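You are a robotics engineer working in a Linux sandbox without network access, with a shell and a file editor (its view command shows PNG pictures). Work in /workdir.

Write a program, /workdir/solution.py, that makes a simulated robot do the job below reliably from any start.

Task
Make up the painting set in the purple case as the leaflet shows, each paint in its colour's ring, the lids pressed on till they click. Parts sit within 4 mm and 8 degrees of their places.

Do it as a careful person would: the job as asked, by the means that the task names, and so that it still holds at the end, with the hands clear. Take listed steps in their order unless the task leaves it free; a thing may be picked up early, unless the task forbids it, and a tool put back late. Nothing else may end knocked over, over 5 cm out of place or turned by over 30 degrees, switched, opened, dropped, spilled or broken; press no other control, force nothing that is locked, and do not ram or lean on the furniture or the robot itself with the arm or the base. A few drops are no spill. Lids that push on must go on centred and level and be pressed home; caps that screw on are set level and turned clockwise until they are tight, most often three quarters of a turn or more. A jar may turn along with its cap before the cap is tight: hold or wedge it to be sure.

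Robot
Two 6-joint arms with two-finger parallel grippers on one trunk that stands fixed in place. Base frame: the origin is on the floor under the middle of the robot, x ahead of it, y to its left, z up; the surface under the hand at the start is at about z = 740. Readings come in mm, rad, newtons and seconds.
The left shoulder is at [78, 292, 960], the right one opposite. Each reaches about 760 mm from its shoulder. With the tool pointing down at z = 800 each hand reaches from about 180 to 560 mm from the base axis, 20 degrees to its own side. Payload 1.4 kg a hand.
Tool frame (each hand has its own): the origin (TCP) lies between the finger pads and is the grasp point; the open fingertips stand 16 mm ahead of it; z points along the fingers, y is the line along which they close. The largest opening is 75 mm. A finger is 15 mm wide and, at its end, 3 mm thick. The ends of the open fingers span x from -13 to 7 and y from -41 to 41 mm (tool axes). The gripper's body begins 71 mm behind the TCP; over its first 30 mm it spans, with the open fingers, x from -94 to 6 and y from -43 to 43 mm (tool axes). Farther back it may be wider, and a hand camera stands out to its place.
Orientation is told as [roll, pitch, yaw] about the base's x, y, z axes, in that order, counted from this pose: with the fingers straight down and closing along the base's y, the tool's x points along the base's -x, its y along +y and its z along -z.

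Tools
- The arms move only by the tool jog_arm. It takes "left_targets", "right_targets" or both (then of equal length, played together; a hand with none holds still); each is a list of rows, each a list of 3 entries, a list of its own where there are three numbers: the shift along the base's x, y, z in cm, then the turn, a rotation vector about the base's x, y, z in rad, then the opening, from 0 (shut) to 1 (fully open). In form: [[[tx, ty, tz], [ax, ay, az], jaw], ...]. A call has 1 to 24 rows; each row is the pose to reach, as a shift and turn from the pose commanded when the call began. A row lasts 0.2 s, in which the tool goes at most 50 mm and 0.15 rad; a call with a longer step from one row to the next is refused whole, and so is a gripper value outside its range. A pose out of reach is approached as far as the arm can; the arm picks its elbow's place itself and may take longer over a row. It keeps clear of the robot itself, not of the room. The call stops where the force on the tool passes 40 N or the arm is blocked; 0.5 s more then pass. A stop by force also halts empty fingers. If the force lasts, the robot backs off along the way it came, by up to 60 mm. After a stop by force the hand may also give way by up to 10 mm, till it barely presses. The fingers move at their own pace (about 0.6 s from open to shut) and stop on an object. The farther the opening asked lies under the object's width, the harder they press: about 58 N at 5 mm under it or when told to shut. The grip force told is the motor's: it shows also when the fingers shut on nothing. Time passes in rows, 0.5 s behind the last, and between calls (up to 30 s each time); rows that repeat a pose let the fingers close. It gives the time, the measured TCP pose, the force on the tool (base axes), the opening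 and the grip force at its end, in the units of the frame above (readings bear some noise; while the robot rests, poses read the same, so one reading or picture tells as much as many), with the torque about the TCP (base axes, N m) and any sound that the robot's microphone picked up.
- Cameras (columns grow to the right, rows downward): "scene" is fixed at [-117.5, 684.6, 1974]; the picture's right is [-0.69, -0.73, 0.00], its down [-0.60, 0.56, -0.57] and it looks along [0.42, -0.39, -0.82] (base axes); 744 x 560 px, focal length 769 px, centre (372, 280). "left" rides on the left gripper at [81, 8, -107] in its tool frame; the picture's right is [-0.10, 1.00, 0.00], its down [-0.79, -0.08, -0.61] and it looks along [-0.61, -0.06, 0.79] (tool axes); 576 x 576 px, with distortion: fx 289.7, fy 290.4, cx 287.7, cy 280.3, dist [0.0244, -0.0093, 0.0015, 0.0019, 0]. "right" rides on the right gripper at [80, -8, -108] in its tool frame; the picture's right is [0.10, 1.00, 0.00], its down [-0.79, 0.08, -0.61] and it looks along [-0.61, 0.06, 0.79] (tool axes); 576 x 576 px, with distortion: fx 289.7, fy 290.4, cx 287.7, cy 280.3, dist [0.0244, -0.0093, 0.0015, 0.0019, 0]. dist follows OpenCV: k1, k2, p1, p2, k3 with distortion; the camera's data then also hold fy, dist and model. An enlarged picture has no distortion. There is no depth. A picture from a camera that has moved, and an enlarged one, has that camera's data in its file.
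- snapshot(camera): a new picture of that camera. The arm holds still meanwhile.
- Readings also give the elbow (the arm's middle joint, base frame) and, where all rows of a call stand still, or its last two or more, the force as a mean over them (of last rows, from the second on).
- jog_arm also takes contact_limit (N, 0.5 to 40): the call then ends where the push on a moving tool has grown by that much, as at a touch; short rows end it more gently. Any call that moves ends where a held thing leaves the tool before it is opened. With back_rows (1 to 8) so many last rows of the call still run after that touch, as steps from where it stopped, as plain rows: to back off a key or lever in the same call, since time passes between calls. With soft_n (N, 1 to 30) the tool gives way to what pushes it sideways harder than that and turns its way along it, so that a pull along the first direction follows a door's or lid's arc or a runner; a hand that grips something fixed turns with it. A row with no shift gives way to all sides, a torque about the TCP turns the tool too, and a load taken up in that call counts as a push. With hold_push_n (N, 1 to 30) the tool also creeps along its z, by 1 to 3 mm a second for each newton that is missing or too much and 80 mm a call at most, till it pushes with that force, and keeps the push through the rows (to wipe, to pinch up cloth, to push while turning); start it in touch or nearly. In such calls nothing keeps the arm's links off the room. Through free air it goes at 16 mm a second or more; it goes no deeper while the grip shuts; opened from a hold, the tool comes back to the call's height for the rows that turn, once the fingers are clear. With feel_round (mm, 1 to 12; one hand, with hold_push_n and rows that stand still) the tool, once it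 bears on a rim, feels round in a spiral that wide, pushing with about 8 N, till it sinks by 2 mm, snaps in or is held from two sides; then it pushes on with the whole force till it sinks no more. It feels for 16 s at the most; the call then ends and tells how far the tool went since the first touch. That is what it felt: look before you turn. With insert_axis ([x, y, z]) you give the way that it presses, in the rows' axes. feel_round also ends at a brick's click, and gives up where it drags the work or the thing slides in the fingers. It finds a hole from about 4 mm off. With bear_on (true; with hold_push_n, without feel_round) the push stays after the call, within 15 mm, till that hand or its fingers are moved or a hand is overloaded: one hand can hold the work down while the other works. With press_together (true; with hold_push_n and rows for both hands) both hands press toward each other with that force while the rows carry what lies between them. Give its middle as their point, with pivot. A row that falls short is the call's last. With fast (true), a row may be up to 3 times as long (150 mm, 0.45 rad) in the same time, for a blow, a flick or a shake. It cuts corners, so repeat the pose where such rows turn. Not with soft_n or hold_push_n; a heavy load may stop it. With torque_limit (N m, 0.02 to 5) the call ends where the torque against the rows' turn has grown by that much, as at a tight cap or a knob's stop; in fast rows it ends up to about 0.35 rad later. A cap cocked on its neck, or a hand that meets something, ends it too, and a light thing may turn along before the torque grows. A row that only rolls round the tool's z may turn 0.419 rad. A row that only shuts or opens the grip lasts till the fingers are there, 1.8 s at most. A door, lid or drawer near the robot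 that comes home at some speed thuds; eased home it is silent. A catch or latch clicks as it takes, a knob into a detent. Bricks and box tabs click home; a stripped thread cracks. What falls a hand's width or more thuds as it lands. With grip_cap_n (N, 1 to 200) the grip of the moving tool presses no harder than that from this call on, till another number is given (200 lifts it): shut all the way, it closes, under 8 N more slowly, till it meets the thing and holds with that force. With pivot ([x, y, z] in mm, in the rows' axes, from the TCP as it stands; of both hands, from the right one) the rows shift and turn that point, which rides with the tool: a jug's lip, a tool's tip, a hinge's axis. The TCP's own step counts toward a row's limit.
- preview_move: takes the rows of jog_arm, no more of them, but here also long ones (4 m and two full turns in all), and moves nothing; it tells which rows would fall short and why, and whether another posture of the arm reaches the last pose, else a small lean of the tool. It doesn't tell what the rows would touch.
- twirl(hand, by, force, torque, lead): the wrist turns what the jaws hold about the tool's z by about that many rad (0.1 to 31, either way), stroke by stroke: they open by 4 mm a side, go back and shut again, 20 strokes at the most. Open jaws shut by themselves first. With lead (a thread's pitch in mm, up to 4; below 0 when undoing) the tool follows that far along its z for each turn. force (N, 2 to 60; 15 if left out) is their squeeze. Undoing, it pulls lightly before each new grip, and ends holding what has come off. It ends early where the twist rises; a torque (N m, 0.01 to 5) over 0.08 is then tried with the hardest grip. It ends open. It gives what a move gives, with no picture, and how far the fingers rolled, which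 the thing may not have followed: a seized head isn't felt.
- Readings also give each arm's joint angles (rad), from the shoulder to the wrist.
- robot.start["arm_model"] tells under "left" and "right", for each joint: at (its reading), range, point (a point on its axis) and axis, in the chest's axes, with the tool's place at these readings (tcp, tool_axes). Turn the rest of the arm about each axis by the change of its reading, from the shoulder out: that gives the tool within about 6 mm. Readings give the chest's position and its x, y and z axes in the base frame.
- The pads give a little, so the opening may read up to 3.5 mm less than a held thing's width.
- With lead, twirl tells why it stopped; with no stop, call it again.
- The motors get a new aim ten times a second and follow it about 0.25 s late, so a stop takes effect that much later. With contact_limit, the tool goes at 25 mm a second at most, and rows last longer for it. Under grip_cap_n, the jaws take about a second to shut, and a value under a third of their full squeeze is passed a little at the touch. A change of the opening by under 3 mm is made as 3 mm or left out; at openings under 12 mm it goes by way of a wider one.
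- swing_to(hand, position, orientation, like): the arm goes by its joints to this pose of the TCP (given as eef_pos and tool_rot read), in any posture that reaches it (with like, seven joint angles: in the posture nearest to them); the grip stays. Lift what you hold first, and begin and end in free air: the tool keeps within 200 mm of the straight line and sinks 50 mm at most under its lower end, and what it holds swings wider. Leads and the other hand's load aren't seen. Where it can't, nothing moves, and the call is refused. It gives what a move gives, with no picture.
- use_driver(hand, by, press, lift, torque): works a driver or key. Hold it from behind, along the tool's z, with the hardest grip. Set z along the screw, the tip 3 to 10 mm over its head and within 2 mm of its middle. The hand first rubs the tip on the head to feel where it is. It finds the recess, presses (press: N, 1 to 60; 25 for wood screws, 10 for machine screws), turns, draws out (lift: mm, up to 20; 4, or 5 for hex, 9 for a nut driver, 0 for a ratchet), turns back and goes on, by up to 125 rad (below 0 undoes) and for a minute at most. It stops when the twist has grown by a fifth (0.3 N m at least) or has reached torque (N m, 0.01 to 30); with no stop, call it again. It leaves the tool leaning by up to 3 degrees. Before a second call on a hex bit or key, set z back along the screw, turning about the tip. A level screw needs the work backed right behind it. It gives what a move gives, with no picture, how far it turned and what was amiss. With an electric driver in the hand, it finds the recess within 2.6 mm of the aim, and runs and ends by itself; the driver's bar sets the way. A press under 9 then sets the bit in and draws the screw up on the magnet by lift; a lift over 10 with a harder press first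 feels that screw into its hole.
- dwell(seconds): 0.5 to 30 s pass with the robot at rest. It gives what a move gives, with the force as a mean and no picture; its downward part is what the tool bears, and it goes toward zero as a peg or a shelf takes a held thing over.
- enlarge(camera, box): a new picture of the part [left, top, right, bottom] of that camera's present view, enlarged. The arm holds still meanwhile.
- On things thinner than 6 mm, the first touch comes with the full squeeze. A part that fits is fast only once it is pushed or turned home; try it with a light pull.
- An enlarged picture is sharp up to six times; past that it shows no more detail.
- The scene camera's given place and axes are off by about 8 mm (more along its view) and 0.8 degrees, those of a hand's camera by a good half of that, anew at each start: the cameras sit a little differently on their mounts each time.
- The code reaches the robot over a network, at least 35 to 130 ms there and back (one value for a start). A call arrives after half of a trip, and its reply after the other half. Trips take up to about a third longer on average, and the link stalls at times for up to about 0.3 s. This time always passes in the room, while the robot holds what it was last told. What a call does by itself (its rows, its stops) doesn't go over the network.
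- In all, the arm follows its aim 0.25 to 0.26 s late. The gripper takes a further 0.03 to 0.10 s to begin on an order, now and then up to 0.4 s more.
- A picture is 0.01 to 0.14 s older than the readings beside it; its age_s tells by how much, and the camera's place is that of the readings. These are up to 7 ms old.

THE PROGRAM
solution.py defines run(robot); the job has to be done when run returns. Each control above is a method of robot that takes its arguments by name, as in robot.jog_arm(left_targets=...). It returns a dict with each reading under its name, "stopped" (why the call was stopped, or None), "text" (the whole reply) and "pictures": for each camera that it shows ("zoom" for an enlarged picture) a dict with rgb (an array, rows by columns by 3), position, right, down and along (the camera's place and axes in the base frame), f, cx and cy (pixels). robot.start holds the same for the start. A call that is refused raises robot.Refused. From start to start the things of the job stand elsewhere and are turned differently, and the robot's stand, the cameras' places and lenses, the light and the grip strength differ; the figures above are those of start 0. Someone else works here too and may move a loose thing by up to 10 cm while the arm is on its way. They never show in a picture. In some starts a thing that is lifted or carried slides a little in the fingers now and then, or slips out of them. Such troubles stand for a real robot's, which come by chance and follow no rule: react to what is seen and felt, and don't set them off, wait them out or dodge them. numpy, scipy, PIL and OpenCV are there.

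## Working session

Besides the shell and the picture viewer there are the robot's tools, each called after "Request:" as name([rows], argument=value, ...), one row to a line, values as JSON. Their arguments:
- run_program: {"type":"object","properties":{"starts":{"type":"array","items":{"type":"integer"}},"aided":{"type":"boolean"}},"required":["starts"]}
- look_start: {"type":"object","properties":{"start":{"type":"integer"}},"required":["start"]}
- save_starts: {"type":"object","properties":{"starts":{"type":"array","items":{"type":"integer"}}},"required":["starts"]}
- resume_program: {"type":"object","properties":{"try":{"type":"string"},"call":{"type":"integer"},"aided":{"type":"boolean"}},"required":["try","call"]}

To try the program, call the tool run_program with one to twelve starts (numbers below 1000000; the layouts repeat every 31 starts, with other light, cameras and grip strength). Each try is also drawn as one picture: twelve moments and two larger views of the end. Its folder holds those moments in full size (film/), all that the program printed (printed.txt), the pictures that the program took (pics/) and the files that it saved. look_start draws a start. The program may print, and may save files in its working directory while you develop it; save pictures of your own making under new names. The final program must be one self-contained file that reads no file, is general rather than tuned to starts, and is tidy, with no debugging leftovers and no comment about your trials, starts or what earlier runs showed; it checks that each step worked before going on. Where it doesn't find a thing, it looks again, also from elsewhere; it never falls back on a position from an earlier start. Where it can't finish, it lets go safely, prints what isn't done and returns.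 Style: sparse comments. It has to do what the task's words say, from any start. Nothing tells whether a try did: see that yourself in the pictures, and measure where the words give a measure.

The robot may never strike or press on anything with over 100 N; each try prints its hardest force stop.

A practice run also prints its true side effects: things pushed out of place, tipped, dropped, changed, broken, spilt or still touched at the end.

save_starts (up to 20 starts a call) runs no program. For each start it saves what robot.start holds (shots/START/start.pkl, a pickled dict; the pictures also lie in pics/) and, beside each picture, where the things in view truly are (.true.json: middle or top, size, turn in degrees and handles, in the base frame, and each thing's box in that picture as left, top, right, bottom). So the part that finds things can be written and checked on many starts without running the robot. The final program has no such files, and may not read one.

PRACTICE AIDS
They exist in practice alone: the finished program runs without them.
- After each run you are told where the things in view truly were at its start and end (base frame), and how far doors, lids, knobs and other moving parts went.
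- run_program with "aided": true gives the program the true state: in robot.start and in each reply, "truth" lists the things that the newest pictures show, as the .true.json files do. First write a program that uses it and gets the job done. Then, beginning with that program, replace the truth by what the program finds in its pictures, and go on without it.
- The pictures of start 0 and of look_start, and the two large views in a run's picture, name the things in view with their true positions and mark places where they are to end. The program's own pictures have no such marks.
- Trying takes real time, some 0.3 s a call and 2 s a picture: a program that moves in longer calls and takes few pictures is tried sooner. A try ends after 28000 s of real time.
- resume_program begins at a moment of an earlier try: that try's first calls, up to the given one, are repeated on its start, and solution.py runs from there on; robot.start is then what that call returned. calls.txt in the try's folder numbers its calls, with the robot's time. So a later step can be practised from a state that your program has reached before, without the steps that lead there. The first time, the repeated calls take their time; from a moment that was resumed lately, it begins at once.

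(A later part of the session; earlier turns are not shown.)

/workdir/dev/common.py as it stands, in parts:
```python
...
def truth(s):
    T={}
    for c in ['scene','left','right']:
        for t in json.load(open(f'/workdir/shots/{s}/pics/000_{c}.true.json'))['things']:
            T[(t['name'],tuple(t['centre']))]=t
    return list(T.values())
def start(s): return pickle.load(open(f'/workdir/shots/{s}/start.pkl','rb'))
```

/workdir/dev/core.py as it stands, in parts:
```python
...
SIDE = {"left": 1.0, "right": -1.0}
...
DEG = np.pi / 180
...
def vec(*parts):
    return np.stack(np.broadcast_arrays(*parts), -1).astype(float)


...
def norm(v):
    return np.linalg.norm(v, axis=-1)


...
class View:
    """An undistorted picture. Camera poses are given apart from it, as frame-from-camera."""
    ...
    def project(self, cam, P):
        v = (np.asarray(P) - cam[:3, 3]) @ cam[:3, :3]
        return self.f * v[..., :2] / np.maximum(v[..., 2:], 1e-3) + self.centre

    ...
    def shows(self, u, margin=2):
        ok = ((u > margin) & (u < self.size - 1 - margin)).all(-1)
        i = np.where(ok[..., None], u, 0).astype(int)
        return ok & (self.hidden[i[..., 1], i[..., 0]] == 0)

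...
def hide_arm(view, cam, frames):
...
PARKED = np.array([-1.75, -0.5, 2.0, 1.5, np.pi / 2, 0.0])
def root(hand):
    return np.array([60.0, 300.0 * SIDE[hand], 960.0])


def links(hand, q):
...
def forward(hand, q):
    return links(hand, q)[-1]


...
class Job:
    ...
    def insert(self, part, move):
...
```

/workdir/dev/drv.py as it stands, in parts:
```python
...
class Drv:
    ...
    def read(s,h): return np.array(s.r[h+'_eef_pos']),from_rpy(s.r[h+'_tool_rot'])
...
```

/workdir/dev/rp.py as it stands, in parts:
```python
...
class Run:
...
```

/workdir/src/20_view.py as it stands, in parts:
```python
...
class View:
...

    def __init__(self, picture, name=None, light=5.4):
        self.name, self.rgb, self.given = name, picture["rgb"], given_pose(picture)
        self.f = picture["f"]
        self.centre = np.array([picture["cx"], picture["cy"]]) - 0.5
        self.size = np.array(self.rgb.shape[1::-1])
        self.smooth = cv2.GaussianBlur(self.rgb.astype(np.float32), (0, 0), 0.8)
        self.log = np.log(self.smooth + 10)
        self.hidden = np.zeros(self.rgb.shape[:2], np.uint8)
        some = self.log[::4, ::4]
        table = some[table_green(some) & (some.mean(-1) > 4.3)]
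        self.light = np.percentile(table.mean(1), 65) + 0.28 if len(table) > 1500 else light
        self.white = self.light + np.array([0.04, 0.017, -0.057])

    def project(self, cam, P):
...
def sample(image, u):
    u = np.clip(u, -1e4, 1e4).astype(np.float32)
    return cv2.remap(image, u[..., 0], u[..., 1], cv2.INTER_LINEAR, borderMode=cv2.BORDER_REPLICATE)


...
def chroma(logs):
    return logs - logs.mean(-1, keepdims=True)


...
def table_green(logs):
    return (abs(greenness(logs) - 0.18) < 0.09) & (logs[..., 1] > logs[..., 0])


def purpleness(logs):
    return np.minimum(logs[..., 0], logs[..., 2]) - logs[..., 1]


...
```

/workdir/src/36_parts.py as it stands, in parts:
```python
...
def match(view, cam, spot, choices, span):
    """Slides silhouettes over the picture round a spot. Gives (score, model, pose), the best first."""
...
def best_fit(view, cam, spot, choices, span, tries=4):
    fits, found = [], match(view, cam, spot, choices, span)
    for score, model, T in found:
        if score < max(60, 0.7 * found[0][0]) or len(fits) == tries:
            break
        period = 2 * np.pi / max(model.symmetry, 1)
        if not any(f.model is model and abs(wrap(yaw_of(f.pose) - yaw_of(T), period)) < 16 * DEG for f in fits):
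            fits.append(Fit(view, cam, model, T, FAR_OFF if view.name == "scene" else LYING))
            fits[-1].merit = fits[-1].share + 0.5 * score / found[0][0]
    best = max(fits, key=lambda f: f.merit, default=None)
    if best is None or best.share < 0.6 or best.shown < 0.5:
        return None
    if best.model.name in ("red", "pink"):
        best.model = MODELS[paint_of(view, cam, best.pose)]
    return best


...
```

```bash
cd /workdir && cat src/70_job.py dev/head.py dev/tail.py dev/rec.py dev/rp.py dev/build.py dev/q1.py
```

```text
class Job:
    READY = 930.0

    def __init__(self, robot):
        self.rig = Rig(robot)
        self.cal = self.rig.cal
        self.world = World(self.cal)
        self.sight = Sight(self.rig, self.world)
        self.planner = Planner(self.world)
        self.hand, self.held = None, None

    def use(self, hand):
        """Brings this arm out over the table, or none, and the other out of its way."""
        rig = self.rig
        if hand == self.hand:
            return
        if self.hand:
            self.travel(self.ready_pose(self.hand), jaw=75)
            rig.swing(self.hand, PARKED)
        if hand:
            rig.swing(hand, self.cal.joints(hand, self.ready_pose(hand))[0])
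        self.hand, rig.parked = hand, {h: h != hand for h in SIDE}

    def ready_pose(self, hand):
        return pose((320, 300 * SIDE[hand], self.READY), attitude(0, 10 * DEG))

    def travel(self, T, part=None, jaw=None, step=45.0):
        """Up, across and down to a tool pose, no higher than needed."""
        hand, here = self.hand, self.rig.tool(self.hand)
        P = self.planner.points(hand, np.eye(4), max(self.rig.opening(hand), jaw or 0))
        if part:
            P = np.r_[P, apply(self.held, body_points(part.model))]
        H = cv2.dilate(self.world.heights(part), disc(6))
        for z in np.arange(min(here[2, 3], T[2, 3]), TABLE + 200, 8.0).tolist() + [TABLE + 200]:
            A, B = [raised(S, max(z - S[2, 3], 0)) for S in (here, T)]
            if self.world.clearance(H, apply(sweep(hand, A, B, 40), P)).min() > 14:
                break
        stations = [A] * int(A[2, 3] > here[2, 3] + 1) + [B] * int(B[2, 3] > T[2, 3] + 1) + [T]
        if not self.rig.move(hand, *stations, jaw=jaw, step=step):
            raise Setback("stopped on the way: " + self.rig.state["stopped"])

    def vantage(self, hand, target, distance, heading, tilt):
        """A tool pose within reach from which the target shows clear of the fingers, or None."""
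        d, mount = target - root(hand), self.cal.mount(hand)
        for f, lean, more in itertools.product((1, 0.7, 0.4), (0, 12, -12, 24), (0, 40)):
            R = attitude(np.arctan2(d[1], d[0]) + heading * f * DEG, (tilt + lean) * DEG)
            T = pose(target - R @ apply(mount, (distance + more) * unit(np.array([0, -0.42, 1]))), R)
            q, spare = self.cal.joints(hand, T)
            if spare > 2 and (q > LOW + 0.03).all() and (q < HIGH - 0.03).all() and T[2, 3] > TABLE + 110:
                return T
        return None

    def find_case(self):
        self.use(None)
        view = self.rig.look("scene")
        T = find_case(view, self.cal.camera(view))
        if T is None:
            raise Setback("the case was not found")
        self.cal.x[40:] = T[0, 3], T[1, 3], yaw_of(T)
        self.cal.loosen_case(40)
        self.sight.case(self.rig.look_at("scene", self.sight.case_corners()), self.sight.bodies(), rough=True)

    def calibrate(self, hand):
        self.use(hand)
        fingers = 0
        for heading, tilt, distance in ((0, 20, 360), (70, 10, 300), (35, 45, 330), (-35, 45, 330), (-70, 10, 300)):
            T = self.vantage(hand, self.cal.case()[:3, 3], distance, heading, tilt)
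            if T is not None:
                self.rig.move(hand, T)
                view = self.rig.look(hand)
                self.sight.case(view, rough=True)
                fingers += fingers < 2 and self.sight.fingers(view)

    def survey(self):
        """Looks over the table with the scene camera, tile by tile."""
        self.use(None)
        world, size = self.world, np.array([240.0, 440.0])
        lows = [np.array([x, y]) for x in 130 + size[0] * np.arange(3) for y in -610 + size[1] * np.arange(3)]
        views = [self.rig.look_at("scene", rectangle(-55, size[0] + 55, -55, size[1] + 55) + [*low, TABLE]) for low in lows]
        for view in views + [self.rig.look("scene")] * (world.leaflet is None):
            world.chart(view, self.cal.camera(view))
        world.find_leaflet()
        for view, low in zip(views, lows):
            self.sight.scan(view, low - 70, low + size + 70)
        if not world.rests:
            world.rests = [p.pose for p in world.loose("brush")]

    def places(self, name):
        taken = [p.place for p in self.world.parts if p.model.name == name]
        return [p for p in {"brush": SLOTS, "lid": PAINTS}.get(name, [name]) if p not in taken]

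    def step(self, names):
        for _ in range(40):
            todo = [p for name in names for p in self.world.loose(name)]
            if not todo:
                return
            part = min(todo, key=lambda p: -SIDE[self.hand] * p.xy[1] if self.hand else p.xy[1])
            try:
                self.transfer(part)
            except Setback as setback:
                print(f"{part.model.name}: {setback}")
                self.recover(part)

    def recover(self, part):
        self.rig.grip(self.hand, 75)
        self.world.parts.remove(part)

    def transfer(self, part):
        move = self.approach(part)
        self.pick(part, move)
        if move.place:
            self.insert(part, move)
        else:
            self.set_down(part, move)

    def plan(self, part):
        move = self.planner.plan(part, self.places(part.model.name), self.hand)
        if move is None:
            raise Setback("no way to take it")
        note("PLAN", part.model.name, part.xy, move.hand, polar(move.hand, move.grasp)[4] / DEG, move.place, move.cost)  # dev
        return move

    def approach(self, part):
        """Brings the open hand over the part and sights it there; gives the move to make."""
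        move = self.plan(part)
        for _ in range(4):
            self.use(move.hand)
            hover = raised(part.pose @ move.grasp, 50)
            self.travel(hover, jaw=max(move.opening, 50))
            view = self.rig.look(move.hand)
            T = self.sight.lying(view, part)
            if T is None:
                if part not in self.sight.scan(view, part.xy - 160, part.xy + 160):
                    raise Setback("it is not where it was")
            else:
                part.pose = level(T)
            move = self.plan(part)
            off = between(hover, raised(part.pose @ move.grasp, 50))
            if T is not None and move.hand == self.hand and norm(off[:3]) < 30 and norm(off[3:]) < 25 * DEG:
                return move
        raise Setback("it does not lie still")

    def pick(self, part, move):
        rig, hand = self.rig, self.hand
        T = part.pose @ move.grasp
        rig.move(hand, raised(T, 35), jaw=move.opening)
        rig.move(hand, raised(T, 3), step=12)
        seen = self.sight.lying(self.close_up(part.model, part.pose), part, 8)
        if seen is None:
            raise Setback("it is not between the fingers")
        part.pose = level(seen)
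        T = part.pose @ move.grasp
        rig.move(hand, T, step=4)
        off = rig.settle(hand, T, 1.0)
        rig.grip(hand, 0, grip_cap_n=GRIP)
        note("gripped", off[:3], rig.opening(hand), move.width, rig.state[hand + "_gripper_force"])  # dev
        if not -5 < rig.opening(hand) - move.width < 4:
            raise Setback("the fingers missed it")
        self.held = inv(rig.tool(hand)) @ part.pose
        self.held[1, 3] = inv(move.grasp)[1, 3]
        held = self.sight.in_hand(self.close_up(part.model, part.pose), part.model, self.held)
        self.held = self.held if held is None else held
        rig.move(hand, raised(rig.tool(hand), 25), step=12)

    def close_up(self, model, T):
        return self.rig.look_at(self.hand, apply(T, body_points(model) * [1.5, 1.5, 1]))

    def insert(self, part, move):
        rig, hand, model = self.rig, self.hand, part.model
        lid = model.name == "lid"
        entry = 9.5 if lid else FOAM - FLOOR
        self.travel(raised(self.cal.case() @ move.goal, entry + 25) @ inv(self.held), part, step=30)
        held = self.sight.in_hand(self.close_up(model, rig.tool(hand) @ self.held), model, self.held)
        if held is None:
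            raise Setback("it is not in the fingers")
        self.held = held
        case = self.sight.case(rig.look(hand), self.sight.bodies(part) + [(model, rig.tool(hand) @ held)])
        if case is None:
            raise Setback("the case is not where it was")
        T = case @ move.goal @ inv(held)
        rig.move(hand, raised(T, entry + 3), step=8)
        off = rig.settle(hand, raised(T, entry + 3), 0.5)
        note("over", off[:3], off[3:] / DEG)  # dev
        rig.look(hand)  # dev
        rig.move(hand, raised(T, short_of_home(model) - 2), step=3)
        note("down", between(T, rig.tool(hand))[:3], rig.state[hand + "_force"])  # dev
        if lid:
            self.press_lid(T)
        else:
            for radius in (2.0, 3.5, 5.0):
                if rig.tool(hand)[2, 3] - T[2, 3] < short_of_home(model) + 1.5:
                    break
                self.wiggle(radius, 1.5)
                note("wiggled", between(T, rig.tool(hand))[:3], rig.state[hand + "_force"])  # dev
        self.release(move)
        part.place = move.place
        view = self.close_up(model, case @ move.goal)
        fit = Fit(view, self.cal.camera(view), model, case @ move.goal, stiffness(3, 8))
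        note("placed", between(case @ move.goal, fit.pose)[:3], between(case @ move.goal, fit.pose)[3:] / DEG, fit.share)  # dev
        show(view, self.cal.camera(view), fit)  # dev

    def press_lid(self, T):
        rig, hand = self.rig, self.hand
        rig.grip(hand, 0, grip_cap_n=200)
        for k in range(4):
            rig.shift(hand, (0, 0, -5), (0, 0, -10), (0, 0, -10))
            note("pressed", between(T, rig.tool(hand))[:3], rig.state[hand + "_force"], rig.state["text"][-200:], list(rig.state))  # dev
            if "click" in rig.state["text"]:
                break
        rig.move(hand, rig.tool(hand), step=12)

    def wiggle(self, radius, down):
        ring = lifted(circle(radius, 8), -down * np.arange(1, 9) / 8)
        self.rig.shift(self.hand, *ring, (*ring[0, :2], -down), (0, 0, -down))

    def release(self, move):
        rig, hand = self.rig, self.hand
        rig.grip(hand, move.width + RELEASE)
        self.held = None
        rig.move(hand, raised(rig.tool(hand), 40), step=15)

    def set_down(self, part, move):
        rig, hand = self.rig, self.hand
        self.travel(raised(move.goal, 25) @ inv(self.held), part, step=30)
        held = self.sight.in_hand(self.close_up(part.model, rig.tool(hand) @ self.held), part.model, self.held)
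        if held is None:
            raise Setback("it is not in the fingers")
        T = move.goal @ inv(held)
        rig.move(hand, raised(T, 4), step=8)
        rig.settle(hand, raised(T, 4), 1.5)
        rig.move(hand, raised(T, -2), step=3)
        part.pose = level(rig.tool(hand) @ held)
        self.release(move)

    def run(self):
        for hand in SIDE:
            self.rig.swing(hand, PARKED)
        self.rig.parked = {hand: True for hand in SIDE}
        self.find_case()
        for hand in SIDE:
            self.calibrate(hand)
        self.survey()
        for names in (list(FIGURES), ["brush"], list(PAINTS), ["lid"]):
            self.step(names)
        self.use(None)


GRIP = 25.0


def run(robot):
    Job(robot).run()
import sys as _sys; _sys.path.insert(0,'/workdir/dev')
from rec import Rec as _Rec
import numpy as _np
_np.set_printoptions(suppress=True,precision=1,linewidth=190)
_R=[None]; _IMS=[]
def note(*a):
    r=_R[0]
    print(f"[{r.n if r else 0}]",*[f"{x:.2f}" if isinstance(x,(float,_np.floating)) else x for x in a],flush=True)
def show(v,cam,f,size=75,px=240):
    r=_R[0]
    c=v.project(cam,f.pose[:3,3]+[0,0,8]); s=v.f/((f.pose[:3,3]-cam[:3,3])@cam[:3,2])*size/px*(2 if f.model.name=='brush' else 1)
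    g=np.arange(px)-px/2; im=sample(v.rgb,c+s*vec(*np.meshgrid(g,g)))
    eye=inv(f.pose)@cam
    for P,col in((f.points,(255,0,0)),(v.project(eye,f.model.edges(eye[:3,3])[0]),(0,0,255))):
        for u in P: cv2.circle(im,tuple(((((u-c)/s+px/2)*16).clip(-9999,99999)).round().astype(int)),12,col,-1,cv2.LINE_AA,4)
    cv2.putText(im,f'{r.n if r else 0} {f.model.name} {f.share:.2f} {f.shown:.2f}',(3,12),0,.45,(255,255,0))
    if r: cv2.imwrite(f'fit_{r.n:04d}.jpg',im[...,::-1]); r.note(tag='fit',name=f.model.name,pose=f.pose,cam=cam,share=f.share,case=r.job.cal.case(),x=r.job.cal.x,held=r.job.held)
    else: _IMS.append(im)
def run(robot):
    robot=_R[0]=_Rec(robot); robot.job=Job(robot)
    try: robot.job.run()
    finally: note('clock',robot.job.rig.state['clock'])
"""Wraps the robot: logs every call and picture for offline study."""
import pickle,time,numpy as np,cv2
class Rec:
    def __init__(s,robot): s.robot=robot; s.start=robot.start; s.Refused=robot.Refused; s.log=[]; s.n=0; s.f=open('log.pkl','wb')
    def note(s,**k): pickle.dump(dict(k,n=s.n),s.f); s.f.flush()
    def __getattr__(s,name):
        def call(**kw):
            t=time.time(); r=getattr(s.robot,name)(**kw); s.n+=1
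            out={k:v for k,v in r.items() if k!='pictures'}
            out['pictures']={k:dict(p,rgb=cv2.imencode('.png',p['rgb'])[1]) for k,p in r.get('pictures',{}).items()}
            s.note(call=name,kw=kw,r=out,dt=time.time()-t); return r
        return call
def load(path):
    out=[]; f=open(path if path.endswith('pkl') else path+'/log.pkl','rb')
    while True:
        try: out.append(pickle.load(f))
        except Exception: return out
def pic(l):
    p=l['r']['pictures']['zoom']; return dict(p,rgb=cv2.imdecode(p['rgb'],1))
def tail(r):
    return ' | '.join(l for l in r['text'].split('\n') if not l.startswith(('stops so','clock','left_','right_','chest','left joints','right joints')))
"""Replay helpers."""
import sys,glob,pickle; sys.path.insert(0,'/workdir/dev')
from core import *; import core; from rec import *; from mont import mont; from common import *
np.set_printoptions(suppress=True,precision=1,linewidth=190)
def rd(r,h): return pose(r[h+'_eef_pos'],Rotation.from_euler('xyz',r[h+'_tool_rot']).as_matrix()@DOWN)
def qq(r,h): return np.delete(r[h+'_joint angles'],2)
class Run:
    def __init__(s,name):
        s.d=glob.glob('/workdir/runs/'+name+'*')[0]; s.all=load(s.d); s.L={l['n']:l for l in s.all if 'call' in l}
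        last={}
        for n in sorted(s.L):
            r=s.L[n]['r']; last.update({k:v for k,v in r.items() if k.startswith(('left','right'))}); r.update(last)
        s.fits=[l for l in s.all if l.get('tag')=='fit']
        n=int(s.d.split('start')[-1]); import json
        j=lambda h:json.load(open(f'{s.d}/pics/000_{h}.json'))
        s.mounts={}
        for l in s.L.values():
            if l['call']=='enlarge' and l['kw']['camera'] in SIDE and l['kw']['camera'] not in s.mounts and l['kw']['box'][2]-l['kw']['box'][0]>570:
                h=l['kw']['camera']; s.mounts[h]=inv(rd(l['r'],h))@given_pose(l['r']['pictures']['zoom'])
    def cal(s,n):
        c=Calibration(s.mounts); f=min(s.fits,key=lambda f:abs(f['n']-n)); c.x=f['x'].copy(); return c
    def view(s,n,cal=None):
        l=s.L[n]; h=l['kw']['camera']; v=View(pic(l),h)
        if h in SIDE: v.q,v.opening=qq(l['r'],h),l['r'][h+'_opening']; hide_gripper(v,(cal or s.cal(n)).mount(h),1.5)
        return v
"""core.py: for offline use; solution.py: the dev build, or the final one with `final`."""
import glob,sys,re
text=''.join(open(f).read() for f in sorted(glob.glob('/workdir/src/*.py')))
head,tail=[open(f'/workdir/dev/{n}.py').read() for n in ('head','tail')]
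open('/workdir/dev/core.py','w').write(head+text)
if 'final' in sys.argv:
    open('/workdir/solution.py','w').write(''.join(l for l in text.splitlines(True) if not l.rstrip().endswith('# dev')))
else:
    extra=open(sys.argv[1]).read() if len(sys.argv)>1 else ''
    open('/workdir/solution.py','w').write(head+text+'\n'+extra+'\n'+tail)
import sys,time; sys.path.insert(0,'dev')
from p1 import *; from common import *
def mk(s):
    st=start(s); rd=lambda h:pose(st[h+'_eef_pos'],Rotation.from_euler('xyz',st[h+'_tool_rot']).as_matrix()@DOWN)
    cal=Calibration({h:inv(rd(h))@given_pose(st['pictures'][h]) for h in SIDE}); TR=truth(s); t=TR[0]; cal.x[40:]=*t['centre'][:2],t['yaw']*DEG
    W=World(cal); v=View(st['pictures']['scene'],'scene'); case=cal.case()
    eye=align_case_roughly(v,inv(case)@v.given,stiffness(15,1.5)); eye=align_case(v,eye,stiffness(10,1),reaches=(4,3,2))[0]
    W.chart(v,case@eye); W.find_leaflet()
    x0=min(t['centre'][0] for t in TR)-45; W.green[:]=(W.grid[...,0]>x0)&(abs(W.grid[...,1]-60)<640); W.dark[:]=0
    for t in TR[1:]:
        m=MODELS[kind(t['name'])]; yaw=t['yaw']*DEG
        if m.name=='brush': yaw=np.pi+wrap(yaw-np.pi,np.pi)
        p=Part(m,flat(*t['centre'][:2],yaw,t['foot_top_z'][0])); W.parts.append(p)
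        if m.name=='brush': W.rests.append(p.pose)
    return W
if __name__=='__main__':
  G={}
  for s in map(int,sys.argv[1:]):
    W=mk(s); P=Planner(W); P.grasps=G; t0=time.time(); out=[]; hand=None
    for name in list(FIGURES)+['brush']+list(PAINTS)+['lid']:
        for p in W.loose(name):
            txt=name[:4]+':'
            for k in range(4):
                places=[q for q in (SLOTS if name=='brush' else PAINTS if name=='lid' else [name]) if not any(o.place==q and o.model is p.model for o in W.parts)]
                m=P.plan(p,places,hand)
                if m is None: txt+='FAIL'; break
                hand=m.hand; txt+=f"{hand[0]}{polar(hand,m.grasp)[4]/DEG:.0f}"+(f"({m.cost:.0f})" if k==0 else '')
                if m.place: p.place=m.place; break
                p.pose=m.goal
            out.append(txt)
    print(s,'L' if W.leaflet is not None else '-',round(time.time()-t0),' '.join(out),flush=True)
```

```bash
cd /workdir && cat dev/common.py dev/e4.py dev/tr.py dev/cl.py dev/pp.py; sed -n 1,12p dev/p1.py; ls runs; ls runs/015_start12 | head -30; cat > dev/z1.py <<'E'
import sys; sys.path.insert(0,'dev')
from rp import *
for s in range(31):
    TR=truth(s); out=[]
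    for t in TR[1:]:
        d=min(norm(np.array(t['centre'][:2])-root(h)[:2]) for h in SIDE)
        out.append((round(d),t['name'][:14]))
    out.sort(reverse=True)
    print(s,len(TR),np.round(TR[0]['centre'][:2]),round(TR[0]['yaw']),out[:3])
import glob
for d in sorted(glob.glob('runs/01[2-6]*')):
    try:
        r=Run(d[5:]); x=r.fits[-1]['x']
        for o in (0,17): print(d,x[o:o+6]/DEG,x[o+6:o+9],x[o+9:o+11]/DEG)
    except Exception as e: print(d,e)
E
python3 dev/z1.py
```

```text
import json,pickle,numpy as np
def truth(s):
    T={}
    for c in ['scene','left','right']:
        for t in json.load(open(f'/workdir/shots/{s}/pics/000_{c}.true.json'))['things']:
            T[(t['name'],tuple(t['centre']))]=t
    return list(T.values())
def start(s): return pickle.load(open(f'/workdir/shots/{s}/start.pkl','rb'))
def _run(self):
    rig=self.rig; rng=np.random.default_rng(int(abs(rig.reading('left')[0,3])*10))
    for hand in SIDE: rig.swing(hand, PARKED)
    h='right' if rng.random()<2 else 'left'
    rig.swing(h,inverse(h,pose((380,-150,860),attitude(0.4)))[0]); k=0
    while k<110:
        tilt=rng.choice([0,0,0,10,19,27,40]); T=pose((270+tilt*1.5,rng.uniform(-520,200),rng.choice([752,756,765,775,790,810,840,880])),attitude(rng.uniform(-130,160)*DEG,tilt*DEG))
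        Ts=np.array([pose((-6*i,0,0))@T for i in range(24)]); q,sp=inverse(h,Ts)
        ok=(sp>3)&(q>LOW+.02).all(1)&(q<HIGH-.02).all(1)
        if not ok[:14].all(): continue
        xs=[between(rig.aim[h],T) for T in Ts]; k+=1
        r=rig.robot.preview_move(right_targets=[[(x[:3]/10).tolist(),x[3:].tolist(),0.6] for x in xs])
        rig.robot.note(tag='keep',Ts=Ts,text=r['text'],ok=ok)
Job.run=_run
"""tr.py RUN: changes in the true state along an aided run"""
import sys; sys.path.insert(0,'/workdir/dev')
from rec import *; import glob
d=glob.glob('/workdir/runs/'+sys.argv[1]+'*')[0]; seen={}
for l in load(d):
    for t in l.get('r',{}).get('truth') or []:
        k=t['name']; v=tuple(t['centre'])+(t['yaw'],)
        if len(sys.argv)>2 and not any(a in k for a in sys.argv[2:]): continue
        if v not in seen.setdefault(k,[]):
            if seen[k]: print(l['n'],k,v,{a:b for a,b in t.items() if a not in('name','centre','yaw','box','size')})
            seen[k].append(v)
"""cl.py RUN a b : the calls"""
import sys; sys.path.insert(0,'/workdir/dev')
from rp import *
R=Run(sys.argv[1])
for n in range(int(sys.argv[2]),int(sys.argv[3])+1):
    if n not in R.L: break
    l=R.L[n]; kw=dict(l['kw']); r=l['r']
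    if l['call']=='enlarge': print(n,'enlarge',kw['camera']); continue
    h=kw.get('hand') or ('left' if 'left_targets' in kw else 'right'); rows=kw.pop(h+'_targets',None)
    kw.pop('like',0); kw.pop('orientation',0); kw.pop('hand',0)
    if 'position' in kw: kw['position']=np.round(kw['position'],1).tolist()
    print(n,l['call'][:5],h[0],rows and f"{len(rows)}r {np.array(rows[-1][0])*10} jaw{rows[-1][2]*75:.0f}",kw or '','|',r[h+'_eef_pos'],r[h+'_force'],r[h+'_opening'],f"t{r['clock']}",tail(r)[:110])
"""pp.py RUN cols height n n n : montage of the pictures of these calls"""
import sys; sys.path.insert(0,'/workdir/dev')
from rec import *; from mont import mont
import glob
d=glob.glob('/workdir/runs/'+sys.argv[1]+'*')[0]; L={l['n']:l for l in load(d) if 'call' in l}
ims=[]
for n in map(int,sys.argv[4:]):
    while 'zoom' not in L[n]['r']['pictures']: n-=1
    im=pic(L[n])['rgb'].copy(); cv2.putText(im,str(n),(5,25),0,.9,(255,255,0),2); ims.append(im)
mont(ims,cols=int(sys.argv[2]),h=int(sys.argv[3]) or None)
import sys,pickle,time; sys.path.insert(0,'dev')
from core import *; from mont import mont
np.set_printoptions(suppress=True,precision=2,linewidth=190)
def kind(n): return n.split()[0] if n.endswith('pot') else n.split()[-1]
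def overlay(v,cam,f,size=75,px=300):
    c=v.project(cam,f.pose[:3,3]+[0,0,8]); s=v.f/((f.pose[:3,3]-cam[:3,3])@cam[:3,2])*size/px*(2 if f.model.name=='brush' else 1)
    g=np.arange(px)-px/2; im=sample(v.rgb,c+s*vec(*np.meshgrid(g,g)))
    eye=inv(f.pose)@cam
    for P,col in((f.points,(255,0,0)),(v.project(eye,f.model.edges(eye[:3,3])[0]),(0,0,255))):
        for u in P: cv2.circle(im,tuple(((((u-c)/s+px/2)*16).clip(-9999,99999)).round().astype(int)),14,col,-1,cv2.LINE_AA,4)
    cv2.putText(im,f'{f.model.name} {f.share:.2f} {f.shown:.2f}',(3,12),0,.45,(255,255,0)); return im
if __name__=='__main__':
003_start0
004_start6
005_start6
006_start6
007_start1
007_start11
007_start22
007_start29
008_start12
008_start21
008_start25
008_start6
009_start6
010_start12
010_start6
011_start21
011_start26
011_start30
011_start6
012_start21
012_start6
013_start6
014_start6
015_start11
015_start12
015_start22
015_start6
016_start12
016_start22
016_start6
017_start21
017_start4
calls.txt
film
film.png
fit_0043.jpg
fit_0045.jpg
fit_0047.jpg
fit_0050.jpg
fit_0056.jpg
fit_0060.jpg
fit_0067.jpg
fit_0077.jpg
fit_0080.jpg
fit_0084.jpg
fit_0087.jpg
fit_0094.jpg
fit_0110.jpg
fit_0113.jpg
fit_0116.jpg
fit_0119.jpg
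fit_0126.jpg
fit_0139.jpg
fit_0142.jpg
fit_0145.jpg
fit_0149.jpg
fit_0156.jpg
log.pkl
pics
printed.txt
solution.py
0 16 [519.  75.] -90 [(709, 'blue paint pot'), (703, 'chunky plaster'), (652, 'chunky plaster')]
1 16 [512.  40.] 7 [(655, 'chunky plaster'), (600, 'paint pot lid'), (593, 'chunky plaster')]
2 16 [496. -15.] -90 [(658, 'chunky plaster'), (621, 'yellow paint p'), (485, 'green paint po')]
3 16 [469.  25.] -90 [(674, 'pink paint pot'), (602, 'yellow paint p'), (567, 'chunky plaster')]
4 16 [531.  75.] -92 [(684, 'green paint po'), (682, 'red paint pot'), (678, 'chunky plaster')]
5 16 [519.  25.] -90 [(737, 'red paint pot'), (724, 'chunky plaster'), (666, 'chunky plaster')]
6 16 [419.  75.] -90 [(619, 'green paint po'), (607, 'chunky plaster'), (604, 'paint pot lid')]
7 16 [576. -14.] -85 [(725, 'red paint pot'), (612, 'chunky plaster'), (565, 'chunky plaster')]
8 16 [512.  -4.] -6 [(699, 'paint pot lid'), (616, 'chunky plaster'), (574, 'chunky plaster')]
9 16 [489.  75.] -96 [(622, 'chunky plaster'), (599, 'chunky plaster'), (551, 'chunky plaster')]
10 16 [557. 108.] -174 [(689, 'chunky plaster'), (550, 'chunky plaster'), (530, 'yellow paint p')]
11 16 [463. 108.] 164 [(621, 'chunky plaster'), (610, 'chunky plaster'), (604, 'paint pot lid')]
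12 16 [369. -25.] -90 [(578, 'blue paint pot'), (547, 'chunky plaster'), (534, 'paint pot lid')]
13 16 [488.  72.] -89 [(719, 'red paint pot'), (637, 'paint pot lid'), (622, 'pink paint pot')]
14 16 [499.  68.] -90 [(644, 'blue paint pot'), (628, 'green paint po'), (606, 'paint pot lid')]
15 16 [463.  32.] -86 [(654, 'paint pot lid'), (599, 'red paint pot'), (575, 'chunky plaster')]
16 16 [506. -19.] -88 [(703, 'chunky plaster'), (658, 'chunky plaster'), (635, 'paint pot lid')]
17 16 [531. 127.] -90 [(715, 'pink paint pot'), (700, 'chunky plaster'), (663, 'blue paint pot')]
18 16 [469.  25.] -90 [(644, 'chunky plaster'), (550, 'paint pot lid'), (502, 'red paint pot')]
19 16 [506. -85.] -78 [(581, 'red paint pot'), (579, 'chunky plaster'), (533, 'chunky plaster')]
20 16 [427.  58.] -91 [(660, 'pink paint pot'), (636, 'red paint pot'), (596, 'chunky plaster')]
21 16 [434. -19.] -177 [(530, 'yellow paint p'), (516, 'chunky plaster'), (509, 'pink paint pot')]
22 16 [447. -70.] 86 [(601, 'chunky plaster'), (594, 'chunky plaster'), (576, 'chunky plaster')]
23 16 [519. -75.] -90 [(700, 'blue paint pot'), (667, 'chunky plaster'), (649, 'chunky plaster')]
24 16 [418. 157.] -176 [(561, 'paint pot lid'), (545, 'chunky plaster'), (468, 'red paint pot')]
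25 16 [394. -83.] -90 [(664, 'yellow paint p'), (612, 'chunky plaster'), (565, 'paint pot lid')]
26 16 [369. -75.] -90 [(524, 'chunky plaster'), (478, 'paint pot lid'), (457, 'paint pot lid')]
27 16 [507. -69.] -93 [(672, 'chunky plaster'), (582, 'paint pot lid'), (570, 'pink paint pot')]
28 16 [358. 130.] -91 [(570, 'chunky plaster'), (556, 'yellow paint p'), (519, 'chunky plaster')]
29 16 [394. 126.] -177 [(561, 'chunky plaster'), (504, 'chunky plaster'), (484, 'blue paint pot')]
30 16 [362.  64.] -100 [(661, 'yellow paint p'), (606, 'red paint pot'), (593, 'chunky plaster')]
runs/012_start21 [ 0.5  0.9 -0.5 -0.7  0.8 -0.7] [-8.7 -0.7 -0.5] [ 0.  -1.2]
runs/012_start21 [ 0.5  0.6 -0.  -0.5  2.3 -1.8] [-9.5  2.2 -0.3] [ 0.2 -1.1]
runs/012_start6 [ 0.4  0.4  0.2  4.  -0.3  0.3] [20.9 -1.1 -3.4] [-0.  -1.2]
runs/012_start6 [-1.3  0.2  1.  -3.8 -3.2 -0.6] [-12.9  -4.4   0.6] [-0.1 -1.7]
runs/013_start6 'left_eef_pos'
runs/014_start6 list index out of range
runs/015_start11 [ 0.1  0.2  0.4 -2.3  0.1  1. ] [-8.5  1.3  1.6] [-0. -1.]
runs/015_start11 [-0.3  0.8  0.2  1.1 -1.7 -1.6] [ 4.8 -1.7 -0.2] [-0.  -1.3]
runs/015_start12 [-0.5  0.6 -0.3  0.9 -0.8  1.6] [-5.2  6.5 -2.8] [-0.2 -1.1]
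runs/015_start12 [ 0.4  0.4  0.3  4.4  0.8 -4. ] [14.   8.4 -4.9] [ 0.1 -1.4]
runs/015_start22 [ 0.5  0.5 -0.4 -4.1  2.  -0.2] [-12.2  -4.7   0.8] [ 0.  -1.1]
runs/015_start22 [ 0.3  0.7  0.2  4.6 -0.5  0.1] [26.5 -8.3 -2.8] [ 0.1 -1.3]
runs/015_start6 [ 0.3  0.6  0.2  3.9 -0.3  0.4] [20.3 -1.5 -3. ] [-0.  -1.2]
runs/015_start6 [-1.1  0.4  0.1 -3.  -3.1 -0.4] [-13.2  -5.7  -1.1] [-0.1 -1.4]
runs/016_start12 list index out of range
runs/016_start22 list index out of range
runs/016_start6 list index out of range
```

```bash
cd /workdir && python3 dev/tr.py 015_start6 case | head -20; python3 dev/tr.py 015_start22 case | head; python3 dev/tr.py 012_start21 case | head; grep -h -E "down|placed|over" runs/015_start22/printed.txt | head -40; cat > dev/z2.py <<'E'
import sys; sys.path.insert(0,'dev')
from rp import *
C={'a':PARKED,'b':np.array([-1.75,-1.3,2.9,1.2,np.pi/2,0]),'c':np.array([-2.5,0.6,2.2,0.3,np.pi/2,0]),'d':np.array([-1.6,0.7,1.9,0.4,np.pi/2,0])}
for s in range(31):
    st=start(s); TR=truth(s); out=[]
    for k,q in C.items():
        v=View(st['pictures']['scene'],'scene')
        for h in SIDE: hide_arm(v,v.given,np.array(links(h,q)))
        G=vec(*np.meshgrid(np.arange(190,800,20),np.arange(-550,650,20)),750).reshape(-1,3)
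        out.append(f"{k} {sum(~v.shows(v.project(v.given,np.array([t['centre'] for t in TR]))))} {1-v.shows(v.project(v.given,G)).mean():.2f}")
    print(s,v.given[:3,3],' | '.join(out))
for k,q in C.items(): print(k,forward('left',q)[:3,3])
E
python3 dev/z2.py
```

```text
59 painting set case (418.0, 75.0, 749.0, -90.0) {'tilt': 0, 'foot_top_z': [740.0, 758.0]}
88 painting set case (417.0, 75.0, 749.0, -90.0) {'tilt': 0, 'foot_top_z': [740.0, 758.0]}
146 painting set case (411.0, 83.0, 749.0, -91.0) {'tilt': 0, 'foot_top_z': [740.0, 758.0]}
173 painting set case (410.0, 83.0, 749.0, -90.0) {'tilt': 0, 'foot_top_z': [740.0, 758.0]}
180 painting set case (412.0, 81.0, 749.0, -90.0) {'tilt': 0, 'foot_top_z': [740.0, 758.0]}
183 painting set case (411.0, 81.0, 749.0, -90.0) {'tilt': 0, 'foot_top_z': [740.0, 758.0]}
210 painting set case (411.0, 82.0, 749.0, -90.0) {'tilt': 0, 'foot_top_z': [740.0, 758.0]}
66 painting set case (446.0, -70.0, 749.0, 86.0) {'tilt': 0, 'foot_top_z': [740.0, 758.0]}
90 painting set case (439.0, -61.0, 749.0, 86.0) {'tilt': 0, 'foot_top_z': [740.0, 758.0]}
95 painting set case (440.0, -61.0, 749.0, 86.0) {'tilt': 0, 'foot_top_z': [740.0, 758.0]}
69 painting set case (435.0, -19.0, 749.0, -177.0) {'tilt': 0, 'foot_top_z': [740.0, 758.0]}
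   butterfly inject [-2.   1.4] over [-3.   1.5  9.8] [-0.2  0.1  0.3] [0.7, 0.6, 0.6]
   butterfly inject [-0.  0.] over [-1.2  0.1 10.2] [-0.2 -0.   0.1] [0.0, 0.9, 0.0]
   daisy inject [-0.7 -3.4] over [-0.5 -4.2 10.1] [-0.2 -0.2  0.2] [-4.9, 3.5, 0.7]
   daisy inject [0. 0.] over [0.5 1.2 9.6] [ 0.1 -0.   0.1] [6.7, -4.1, -1.7]
   red inject [-2.4  0.7] over [-3.3  0.5  9.3] [ 0.1  0.2 -0.2] [-2.0, -1.1, 0.6]
   red inject [-0. -0.] over [-1.8 -0.8  8.9] [-0.1  0.7 -0. ] [-0.1, -0.1, -0.6]
0 [-117.5  684.6 1974. ] a 0 0.06 | b 0 0.05 | c 0 0.01 | d 0 0.02
1 [ 262.8    2.6 1886.1] a 0 0.01 | b 0 0.01 | c 0 0.01 | d 0 0.01
2 [  60.4  756.6 1553.3] a 0 0.04 | b 0 0.03 | c 0 0.03 | d 0 0.03
3 [-398.4  952.5 2197.9] a 1 0.12 | b 0 0.09 | c 0 0.00 | d 1 0.05
4 [  70.8 1000.9 1832.6] a 0 0.00 | b 0 0.00 | c 0 0.00 | d 0 0.00
5 [ 113.7  862.9 1968.9] a 0 0.02 | b 0 0.02 | c 0 0.02 | d 0 0.02
6 [ 156.5  930.  1434.5] a 0 0.01 | b 0 0.01 | c 0 0.01 | d 0 0.01
7 [  42.7  721.3 1607.5] a 0 0.05 | b 0 0.05 | c 0 0.04 | d 0 0.04
8 [  97.7 1054.7 1632.6] a 0 0.03 | b 0 0.03 | c 0 0.03 | d 0 0.03
9 [  67.6  431.9 2136.7] a 0 0.00 | b 0 0.00 | c 0 0.00 | d 0 0.00
10 [ -50.1  808.9 1484.3] a 0 0.15 | b 0 0.07 | c 0 0.01 | d 0 0.08
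11 [ 142.6  901.9 1386.8] a 0 0.02 | b 0 0.02 | c 0 0.02 | d 0 0.02
12 [ -212.3 -1404.3  1814.8] a 2 0.13 | b 2 0.08 | c 0 0.00 | d 0 0.08
13 [  61.9 1089.2 1707.2] a 0 0.00 | b 0 0.00 | c 0 0.00 | d 0 0.00
14 [ 117.8  859.5 1438.2] a 0 0.02 | b 0 0.02 | c 0 0.02 | d 0 0.02
15 [  98. 1106. 1585.] a 0 0.01 | b 0 0.01 | c 0 0.01 | d 0 0.01
16 [  64.5  942.7 1678.4] a 0 0.09 | b 0 0.09 | c 0 0.09 | d 0 0.09
17 [ 361.4  912.4 1486.8] a 0 0.00 | b 0 0.00 | c 0 0.00 | d 0 0.00
18 [-188.2  625.1 1971. ] a 0 0.10 | b 0 0.07 | c 0 0.01 | d 0 0.03
19 [-500.9  942.  2113.1] a 3 0.17 | b 3 0.13 | c 0 0.01 | d 2 0.09
20 [ -68.4 -527.3 1978.9] a 0 0.07 | b 0 0.06 | c 0 0.03 | d 0 0.03
21 [ 157.4 -800.7 1467.6] a 0 0.08 | b 0 0.08 | c 0 0.08 | d 0 0.08
22 [ 239.9 -911.  1419.8] a 0 0.00 | b 0 0.00 | c 0 0.00 | d 0 0.00
23 [ 291.4 -920.7 1439. ] a 0 0.00 | b 0 0.00 | c 0 0.00 | d 0 0.00
24 [  17.8  904.1 1389.6] a 0 0.04 | b 0 0.05 | c 0 0.02 | d 1 0.09
25 [ 157.7  733.3 1646.4] a 0 0.10 | b 0 0.10 | c 0 0.10 | d 0 0.10
26 [ -423.7 -1225.2  2025.8] a 4 0.17 | b 5 0.13 | c 0 0.01 | d 1 0.09
27 [-154.6  713.2 1898.7] a 0 0.09 | b 0 0.07 | c 0 0.01 | d 0 0.03
28 [-164.6 -454.2 1986.7] a 1 0.16 | b 3 0.12 | c 0 0.06 | d 0 0.07
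29 [ 107.7  230.  1932.9] a 0 0.00 | b 0 0.00 | c 0 0.00 | d 0 0.00
30 [ 192.9  234.2 1874.2] a 0 0.00 | b 0 0.00 | c 0 0.00 | d 0 0.00
a [  37.9  421.9 1024.8]
b [ 50.9 350.5 842.3]
c [-159.3  463.8  725.2]
d [ 49.5 658.  738.8]
```

```bash
cd /workdir && cp -r src dev/src_old && python3 - <<'E'
import re
p='src/20_view.py'; s=open(p).read()
s=s.replace('''    def __init__(self, picture, name=None, light=5.4):''','''    def __init__(self, picture, name=None, white=(5.44, 5.42, 5.34)):''')
s=s.replace('''        some = self.log[::4, ::4]
        table = some[table_green(some) & (some.mean(-1) > 4.3)]
        self.light = np.percentile(table.mean(1), 65) + 0.28 if len(table) > 1500 else light
        self.white = self.light + np.array([0.04, 0.017, -0.057])
''','''        self.white = white_of(self.log[::4, ::4], white)
        self.light = self.white.mean()

    def about(self, cam, P, radius):
        """A copy whose white has the tint of the light round a point."""
        view = copy.copy(self)
        u = self.project(cam, P + vec(*np.mgrid[-1:1:70j, -1:1:70j], 0) * radius)
        view.white = self.light + chroma(white_of(sample(self.log, u)[self.shows(u)], self.white))
        return view
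''')
s=s.replace('''def purpleness(''','''def white_of(logs, otherwise):
    """The log colour that white has in the light which falls on the table."""
    table = logs[table_green(logs) & (logs.mean(-1) > 4.3)]
    if len(table) < 1200:
        return np.array(otherwise)
    return np.percentile(table.mean(1), 65) + 0.28 + np.median(chroma(table), 0) + [0.07, -0.11, 0.04]


def purpleness(''')
open(p,'w').write(s)
p='src/36_parts.py'; s=open(p).read()
s=s.replace('''    fits, found = [], match(view, cam, spot, choices, span)
''','''    view = view.about(cam, spot, 70)
    fits, found = [], match(view, cam, spot, choices, span)
''')
open(p,'w').write(s)
E
cat dev/d1.py; cat dev/p3.py; sed -n 12,40p dev/p1.py; cat dev/mont.py
```

```text
import sys; sys.path.insert(0,'/workdir/dev')
from rp import *
for name,n,m,xy in (('015_start12',107,'yellow',(558.5,-431.1)),('015_start12',136,'pink',(426.7,-360.3)),('015_start22',105,'red',(553.9,-360.1)),('015_start22',107,'red',(575,-363.7)),('015_start22',109,'red',(561,-358)),('015_start22',141,'lid',(274.3,-415.5))):
    R=Run(name); cal=R.cal(n); v=R.view(n,cal); cam=cal.camera(v); M=MODELS[m]
    print(name,n,'light',v.light,'age',R.L[n]['r']['pictures']['zoom'].get('age_s'),'cam vs reading',between(rd(R.L[n]['r'],'right')@cal.mounts['right'],v.given)[:3])
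    for score,model,T in match(v,cam,np.r_[xy,740],[(M,0)],22):
        f=Fit(v,cam,M,T,LYING); print('  ',score,T[:3,3],f.pose[:3,3],round(f.share,2),f.shown); show(v,cam,f)
mont(core._IMS,cols=3,h=400)
from p1 import *; from rec import *; from common import truth
ims=[]
for s in (6,21,30,26):
    L=load(f'runs/011_start{s}'); i0=[i for i,l in enumerate(L) if l.get('tag')=='scene'][0]; x=L[i0]['x']; t0=time.time(); case=flat(*x[40:])
    TR=truth(s); got=[]
    for l in L[i0+1:i0+10]:
        v=View(pic(l)); cam=nudged(v.given,x[34:40])
        got+=detect(v,cam,(100,-700),(900,750),lambda p:(abs(apply(inv(case),p)[:2])<[165,109]).all())
    print(s,len(got),round(time.time()-t0,1),'s')
    out=[]
    for t in TR[1:]:
        near=[f for f in got if norm(f.pose[:2,3]-t['centre'][:2])<30]; got=[f for f in got if f not in near]
        out.append(kind(t['name'])+':'+','.join(('' if f.model.name==kind(t['name']) else '!!'+f.model.name)+f"{f.share:.2f}"+(f"/{wrap(yaw_of(f.pose)-t['yaw']*DEG,2*np.pi/f.model.symmetry)/DEG:.0f}" if f.model.symmetry else '') for f in near))
    print('  ',' '.join(out)); print('   other',[(f.model.name,round(f.share,2),f.pose[:2,3].round().tolist()) for f in got])
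    for i,l in enumerate(L):
        if l.get('tag')=='finger' and l['w']>74:
            v=View(pic(L[i-1])); v.opening=l['w']; m,H=align_fingers(v,l['mount'],(12,8,4,3)); print('   fingers',between(l['mount'],m)/[1,1,1,DEG,DEG,DEG],None if H is None else np.sqrt(np.diag(np.linalg.inv(H+stiffness(4,.4))))[:3])
if __name__=='__main__':
  ims=[]
  for s in (1,29,11,22):
    L=pickle.load(open(f'runs/007_start{s}/log.pkl','rb')); TR=L[-1]; t=TR[0]; case=flat(*t['centre'][:2],t['yaw']*DEG)
    v=View(L[1]['pic']); eye=align_case_roughly(v,inv(case)@v.given,stiffness(15,1.5)); eye=align_case(v,eye,stiffness(10,1))[0]; x=between(v.given,case@eye)
    for l,t in zip(L[8:-1],TR[1:]):
        v=View(l['pic']); cam=nudged(v.given,x); m=MODELS[kind(t['name'])]
        T=flat(*t['centre'][:2],t['yaw']*DEG,t['foot_top_z'][0])
        top=sample(v.log,v.project(cam,apply(T,lifted(circle(6,8),m.height)))[None]).mean((0,1))
        if m.name=='star': white=top
        v.white=white
        tab=np.median(sample(v.log,v.project(cam,apply(T,lifted(circle(45,30),0)))[None])[0],0)
        t0=time.time(); F=match(v,cam,T[:3,3],[(m,yaw_of(T)+a) for a in ([0,np.pi] if m.name=='brush' else [0])],12)
        f=Fit(v,cam,m,F[0][2],stiffness([5,5,.5],[.5,.5,10]))
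        print(s,m.name,round(F[0][0]),between(T,f.pose)[[0,1,2,5]]/[1,1,1,DEG],round(f.share,2),'top',np.array([greenness(top),top[0]-top[2],top.mean()]),'table',np.array([greenness(tab),tab[0]-tab[2],tab.mean()])) if s in(1,11) or 'l' in m.name else 0
        if s in(29,11): ims.append(overlay(v,cam,f))
  mont(ims[:9]+ims[11:12]+ims[14:24]+ims[26:],cols=6)
import sys
from PIL import Image, ImageDraw
def mont(fs,out='/tmp/m.png',cols=3,h=None):
    ims=[Image.open(f).convert('RGB') if isinstance(f,str) else Image.fromarray(f) for f in fs]
    if h: ims=[i.resize((int(i.width*h/i.height),h),Image.LANCZOS) for i in ims]
    W=max(i.width for i in ims);H=max(i.height for i in ims)
    im=Image.new('RGB',(W*min(cols,len(ims)),H*((len(ims)+cols-1)//cols)))
    for k,i in enumerate(ims):
        if isinstance(fs[k],str): ImageDraw.Draw(i).text((3,3),fs[k].split('/')[-1],fill=(255,255,0))
        im.paste(i,((k%cols)*W,(k//cols)*H))
    im.save(out)
if __name__=='__main__':
    mont(sys.argv[3:],cols=int(sys.argv[1]),h=int(sys.argv[2]) or None)
```

```bash
cd /workdir && python3 dev/build.py && sed -i "s/cam=cal.camera(v); M=MODELS\[m\]/cam=cal.camera(v); M=MODELS[m]; v=v.about(cam,np.r_[xy,740],70)/" dev/d1.py && python3 dev/d1.py && python3 dev/p3.py
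```

```text
015_start12 107 light 5.483369668324788 age 0.033 cam vs reading [-1.3 -0.5 -2. ]
   -57.997474670410156 [ 588.7 -421.8  740. ] [ 585.7 -435.3  760.3] 0.78 0.7740112994350282
015_start12 136 light 5.461440722147624 age 0.037 cam vs reading [ 0.4 -0.8 -0.1]
   675.6309814453125 [ 428.  -362.2  740. ] [ 427.8 -361.8  741.1] 0.87 1.0
015_start22 105 light 5.145167350769043 age 0.026 cam vs reading [-0.5  0.1 -0.2]
   741.1099853515625 [ 580.5 -364.   740. ] [ 571.7 -363.9  751.9] 0.75 1.0
015_start22 107 light 5.210163434346517 age 0.044 cam vs reading [0.4 0.8 0.3]
   871.7362060546875 [ 560.  -358.2  740. ] [ 561.  -359.4  741.6] 0.86 1.0
015_start22 109 light 5.179760773976644 age 0.037 cam vs reading [-0.  -0.4 -0.1]
   923.515625 [ 560.7 -363.1  740. ] [ 559.9 -362.7  742.3] 0.8 1.0
015_start22 141 light 5.286425431569417 age 0.035 cam vs reading [ 0.9 -0.6  0.5]
   71.58845520019531 [ 290.5 -430.5  740. ] [ 308.1 -431.2  714.2] 0.83 1.0
6 20 25.1 s
   star:0.86/-1,0.89/-1 butterfly:0.67/-1 daisy:0.81/-0,0.86/-1 frog:0.80/-1,0.78/-1 heart: paw:0.85/1,0.86/1,0.83/2 red:0.91,0.95 yellow: green:0.87,0.93 blue:0.75 pink:0.91 brush:0.98/0 brush:0.97/0,0.97/0 lid: lid:
   other [('lid', np.float64(0.74), [320.0, -155.0])]
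   fingers [-0.45  0.77 -1.2   0.01  0.22  0.14] [0.45 0.88 0.48]
   fingers [-0.18 -0.61 -0.52 -0.19  0.25  0.15] [0.41 0.83 0.45]
21 39 47.8 s
   star:0.82/0,0.79/1,0.93/0 butterfly:0.84/1 daisy: frog: heart:0.89/0 paw: red:0.70,0.71,0.73,0.72 yellow:0.86,0.84 green:0.74 blue:0.80,0.77,0.77 pink:0.77,0.76 brush:0.97/0,0.95/-0 brush: lid:0.93,0.93,0.92 lid:0.88,0.94
   other [('lid', np.float64(0.95), [541.0, -196.0]), ('lid', np.float64(0.95), [463.0, -170.0]), ('lid', np.float64(0.96), [299.0, -371.0]), ('paw', np.float64(0.89), [395.0, 182.0]), ('brush', np.float64(0.92), [183.0, 291.0]), ('frog', np.float64(0.79), [380.0, 444.0]), ('lid', np.float64(0.95), [463.0, -170.0]), ('lid', np.float64(0.95), [541.0, -195.0]), ('paw', np.float64(0.85), [395.0, 180.0]), ('daisy', np.float64(0.95), [416.0, 321.0]), ('frog', np.float64(0.76), [380.0, 444.0]), ('daisy', np.float64(0.95), [415.0, 318.0]), ('lid', np.float64(0.9), [541.0, -195.0]), ('lid', np.float64(0.92), [463.0, -170.0]), ('lid', np.float64(0.98), [299.0, -371.0])]
   fingers [-2.56 -0.81  0.13 -0.11  0.31  0.07] [0.39 0.83 0.43]
   fingers [-0.32  1.14 -2.51  0.16  0.25  0.06] [0.5  0.88 0.58]
30 29 25.8 s
   star:0.91/0 butterfly:0.95/0,0.93/0 daisy:0.95/-1 frog:0.94/-1 heart:0.92/-0,0.95/-0 paw:0.95/-0,0.96/-0 red:0.90,0.89 yellow:0.85 green:0.79,0.81 blue:0.81,0.81 pink:0.87,0.85 brush:0.95/-1 brush:0.95/-1,0.96/-1 lid:0.87,0.87 lid:0.89
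   other [('lid', np.float64(0.86), [375.0, -223.0]), ('lid', np.float64(0.84), [239.0, -213.0]), ('lid', np.float64(0.85), [300.0, -136.0]), ('lid', np.float64(0.86), [300.0, -137.0]), ('lid', np.float64(0.88), [374.0, -222.0])]
   fingers [-1.56  0.28 -0.81  0.    0.41 -0.06] [0.39 0.83 0.45]
   fingers [-0.47 -0.63 -0.97 -0.09  0.18  0.37] [0.43 0.84 0.48]
26 24 66.6 s
   star: butterfly: daisy: frog: heart:0.83/-1,0.86/-1,0.92/-1 paw: red:0.81,0.77 yellow:0.85,0.82 green:0.80,0.77 blue:0.75,0.79,0.75 pink:0.80,0.79 brush:0.72/-1,0.75/-1 brush: lid:0.94,0.93 lid:0.89,0.92
   other [('lid', np.float64(0.89), [266.0, -428.0]), ('lid', np.float64(0.92), [266.0, -429.0]), ('lid', np.float64(0.87), [551.0, -40.0]), ('lid', np.float64(0.95), [550.0, -41.0])]
   fingers [ 0.13 -0.29  0.71  0.08  0.27 -0.08] [0.37 0.79 0.42]
   fingers [-1.64 -1.36 -0.28 -0.08  0.26  0.05] [0.47 0.87 0.58]
```

```bash
cd /workdir && python3 dev/d1.py >/dev/null; cp /tmp/m.png /tmp/m1.png; python3 dev/pp.py 015_start12 2 500 107 136; cp /tmp/m.png /tmp/m2.png; python3 dev/pp.py 015_start22 2 500 141 105; python3 dev/mont.py 1 0 /tmp/m2.png /tmp/m.png
```

```text
(no output)
```

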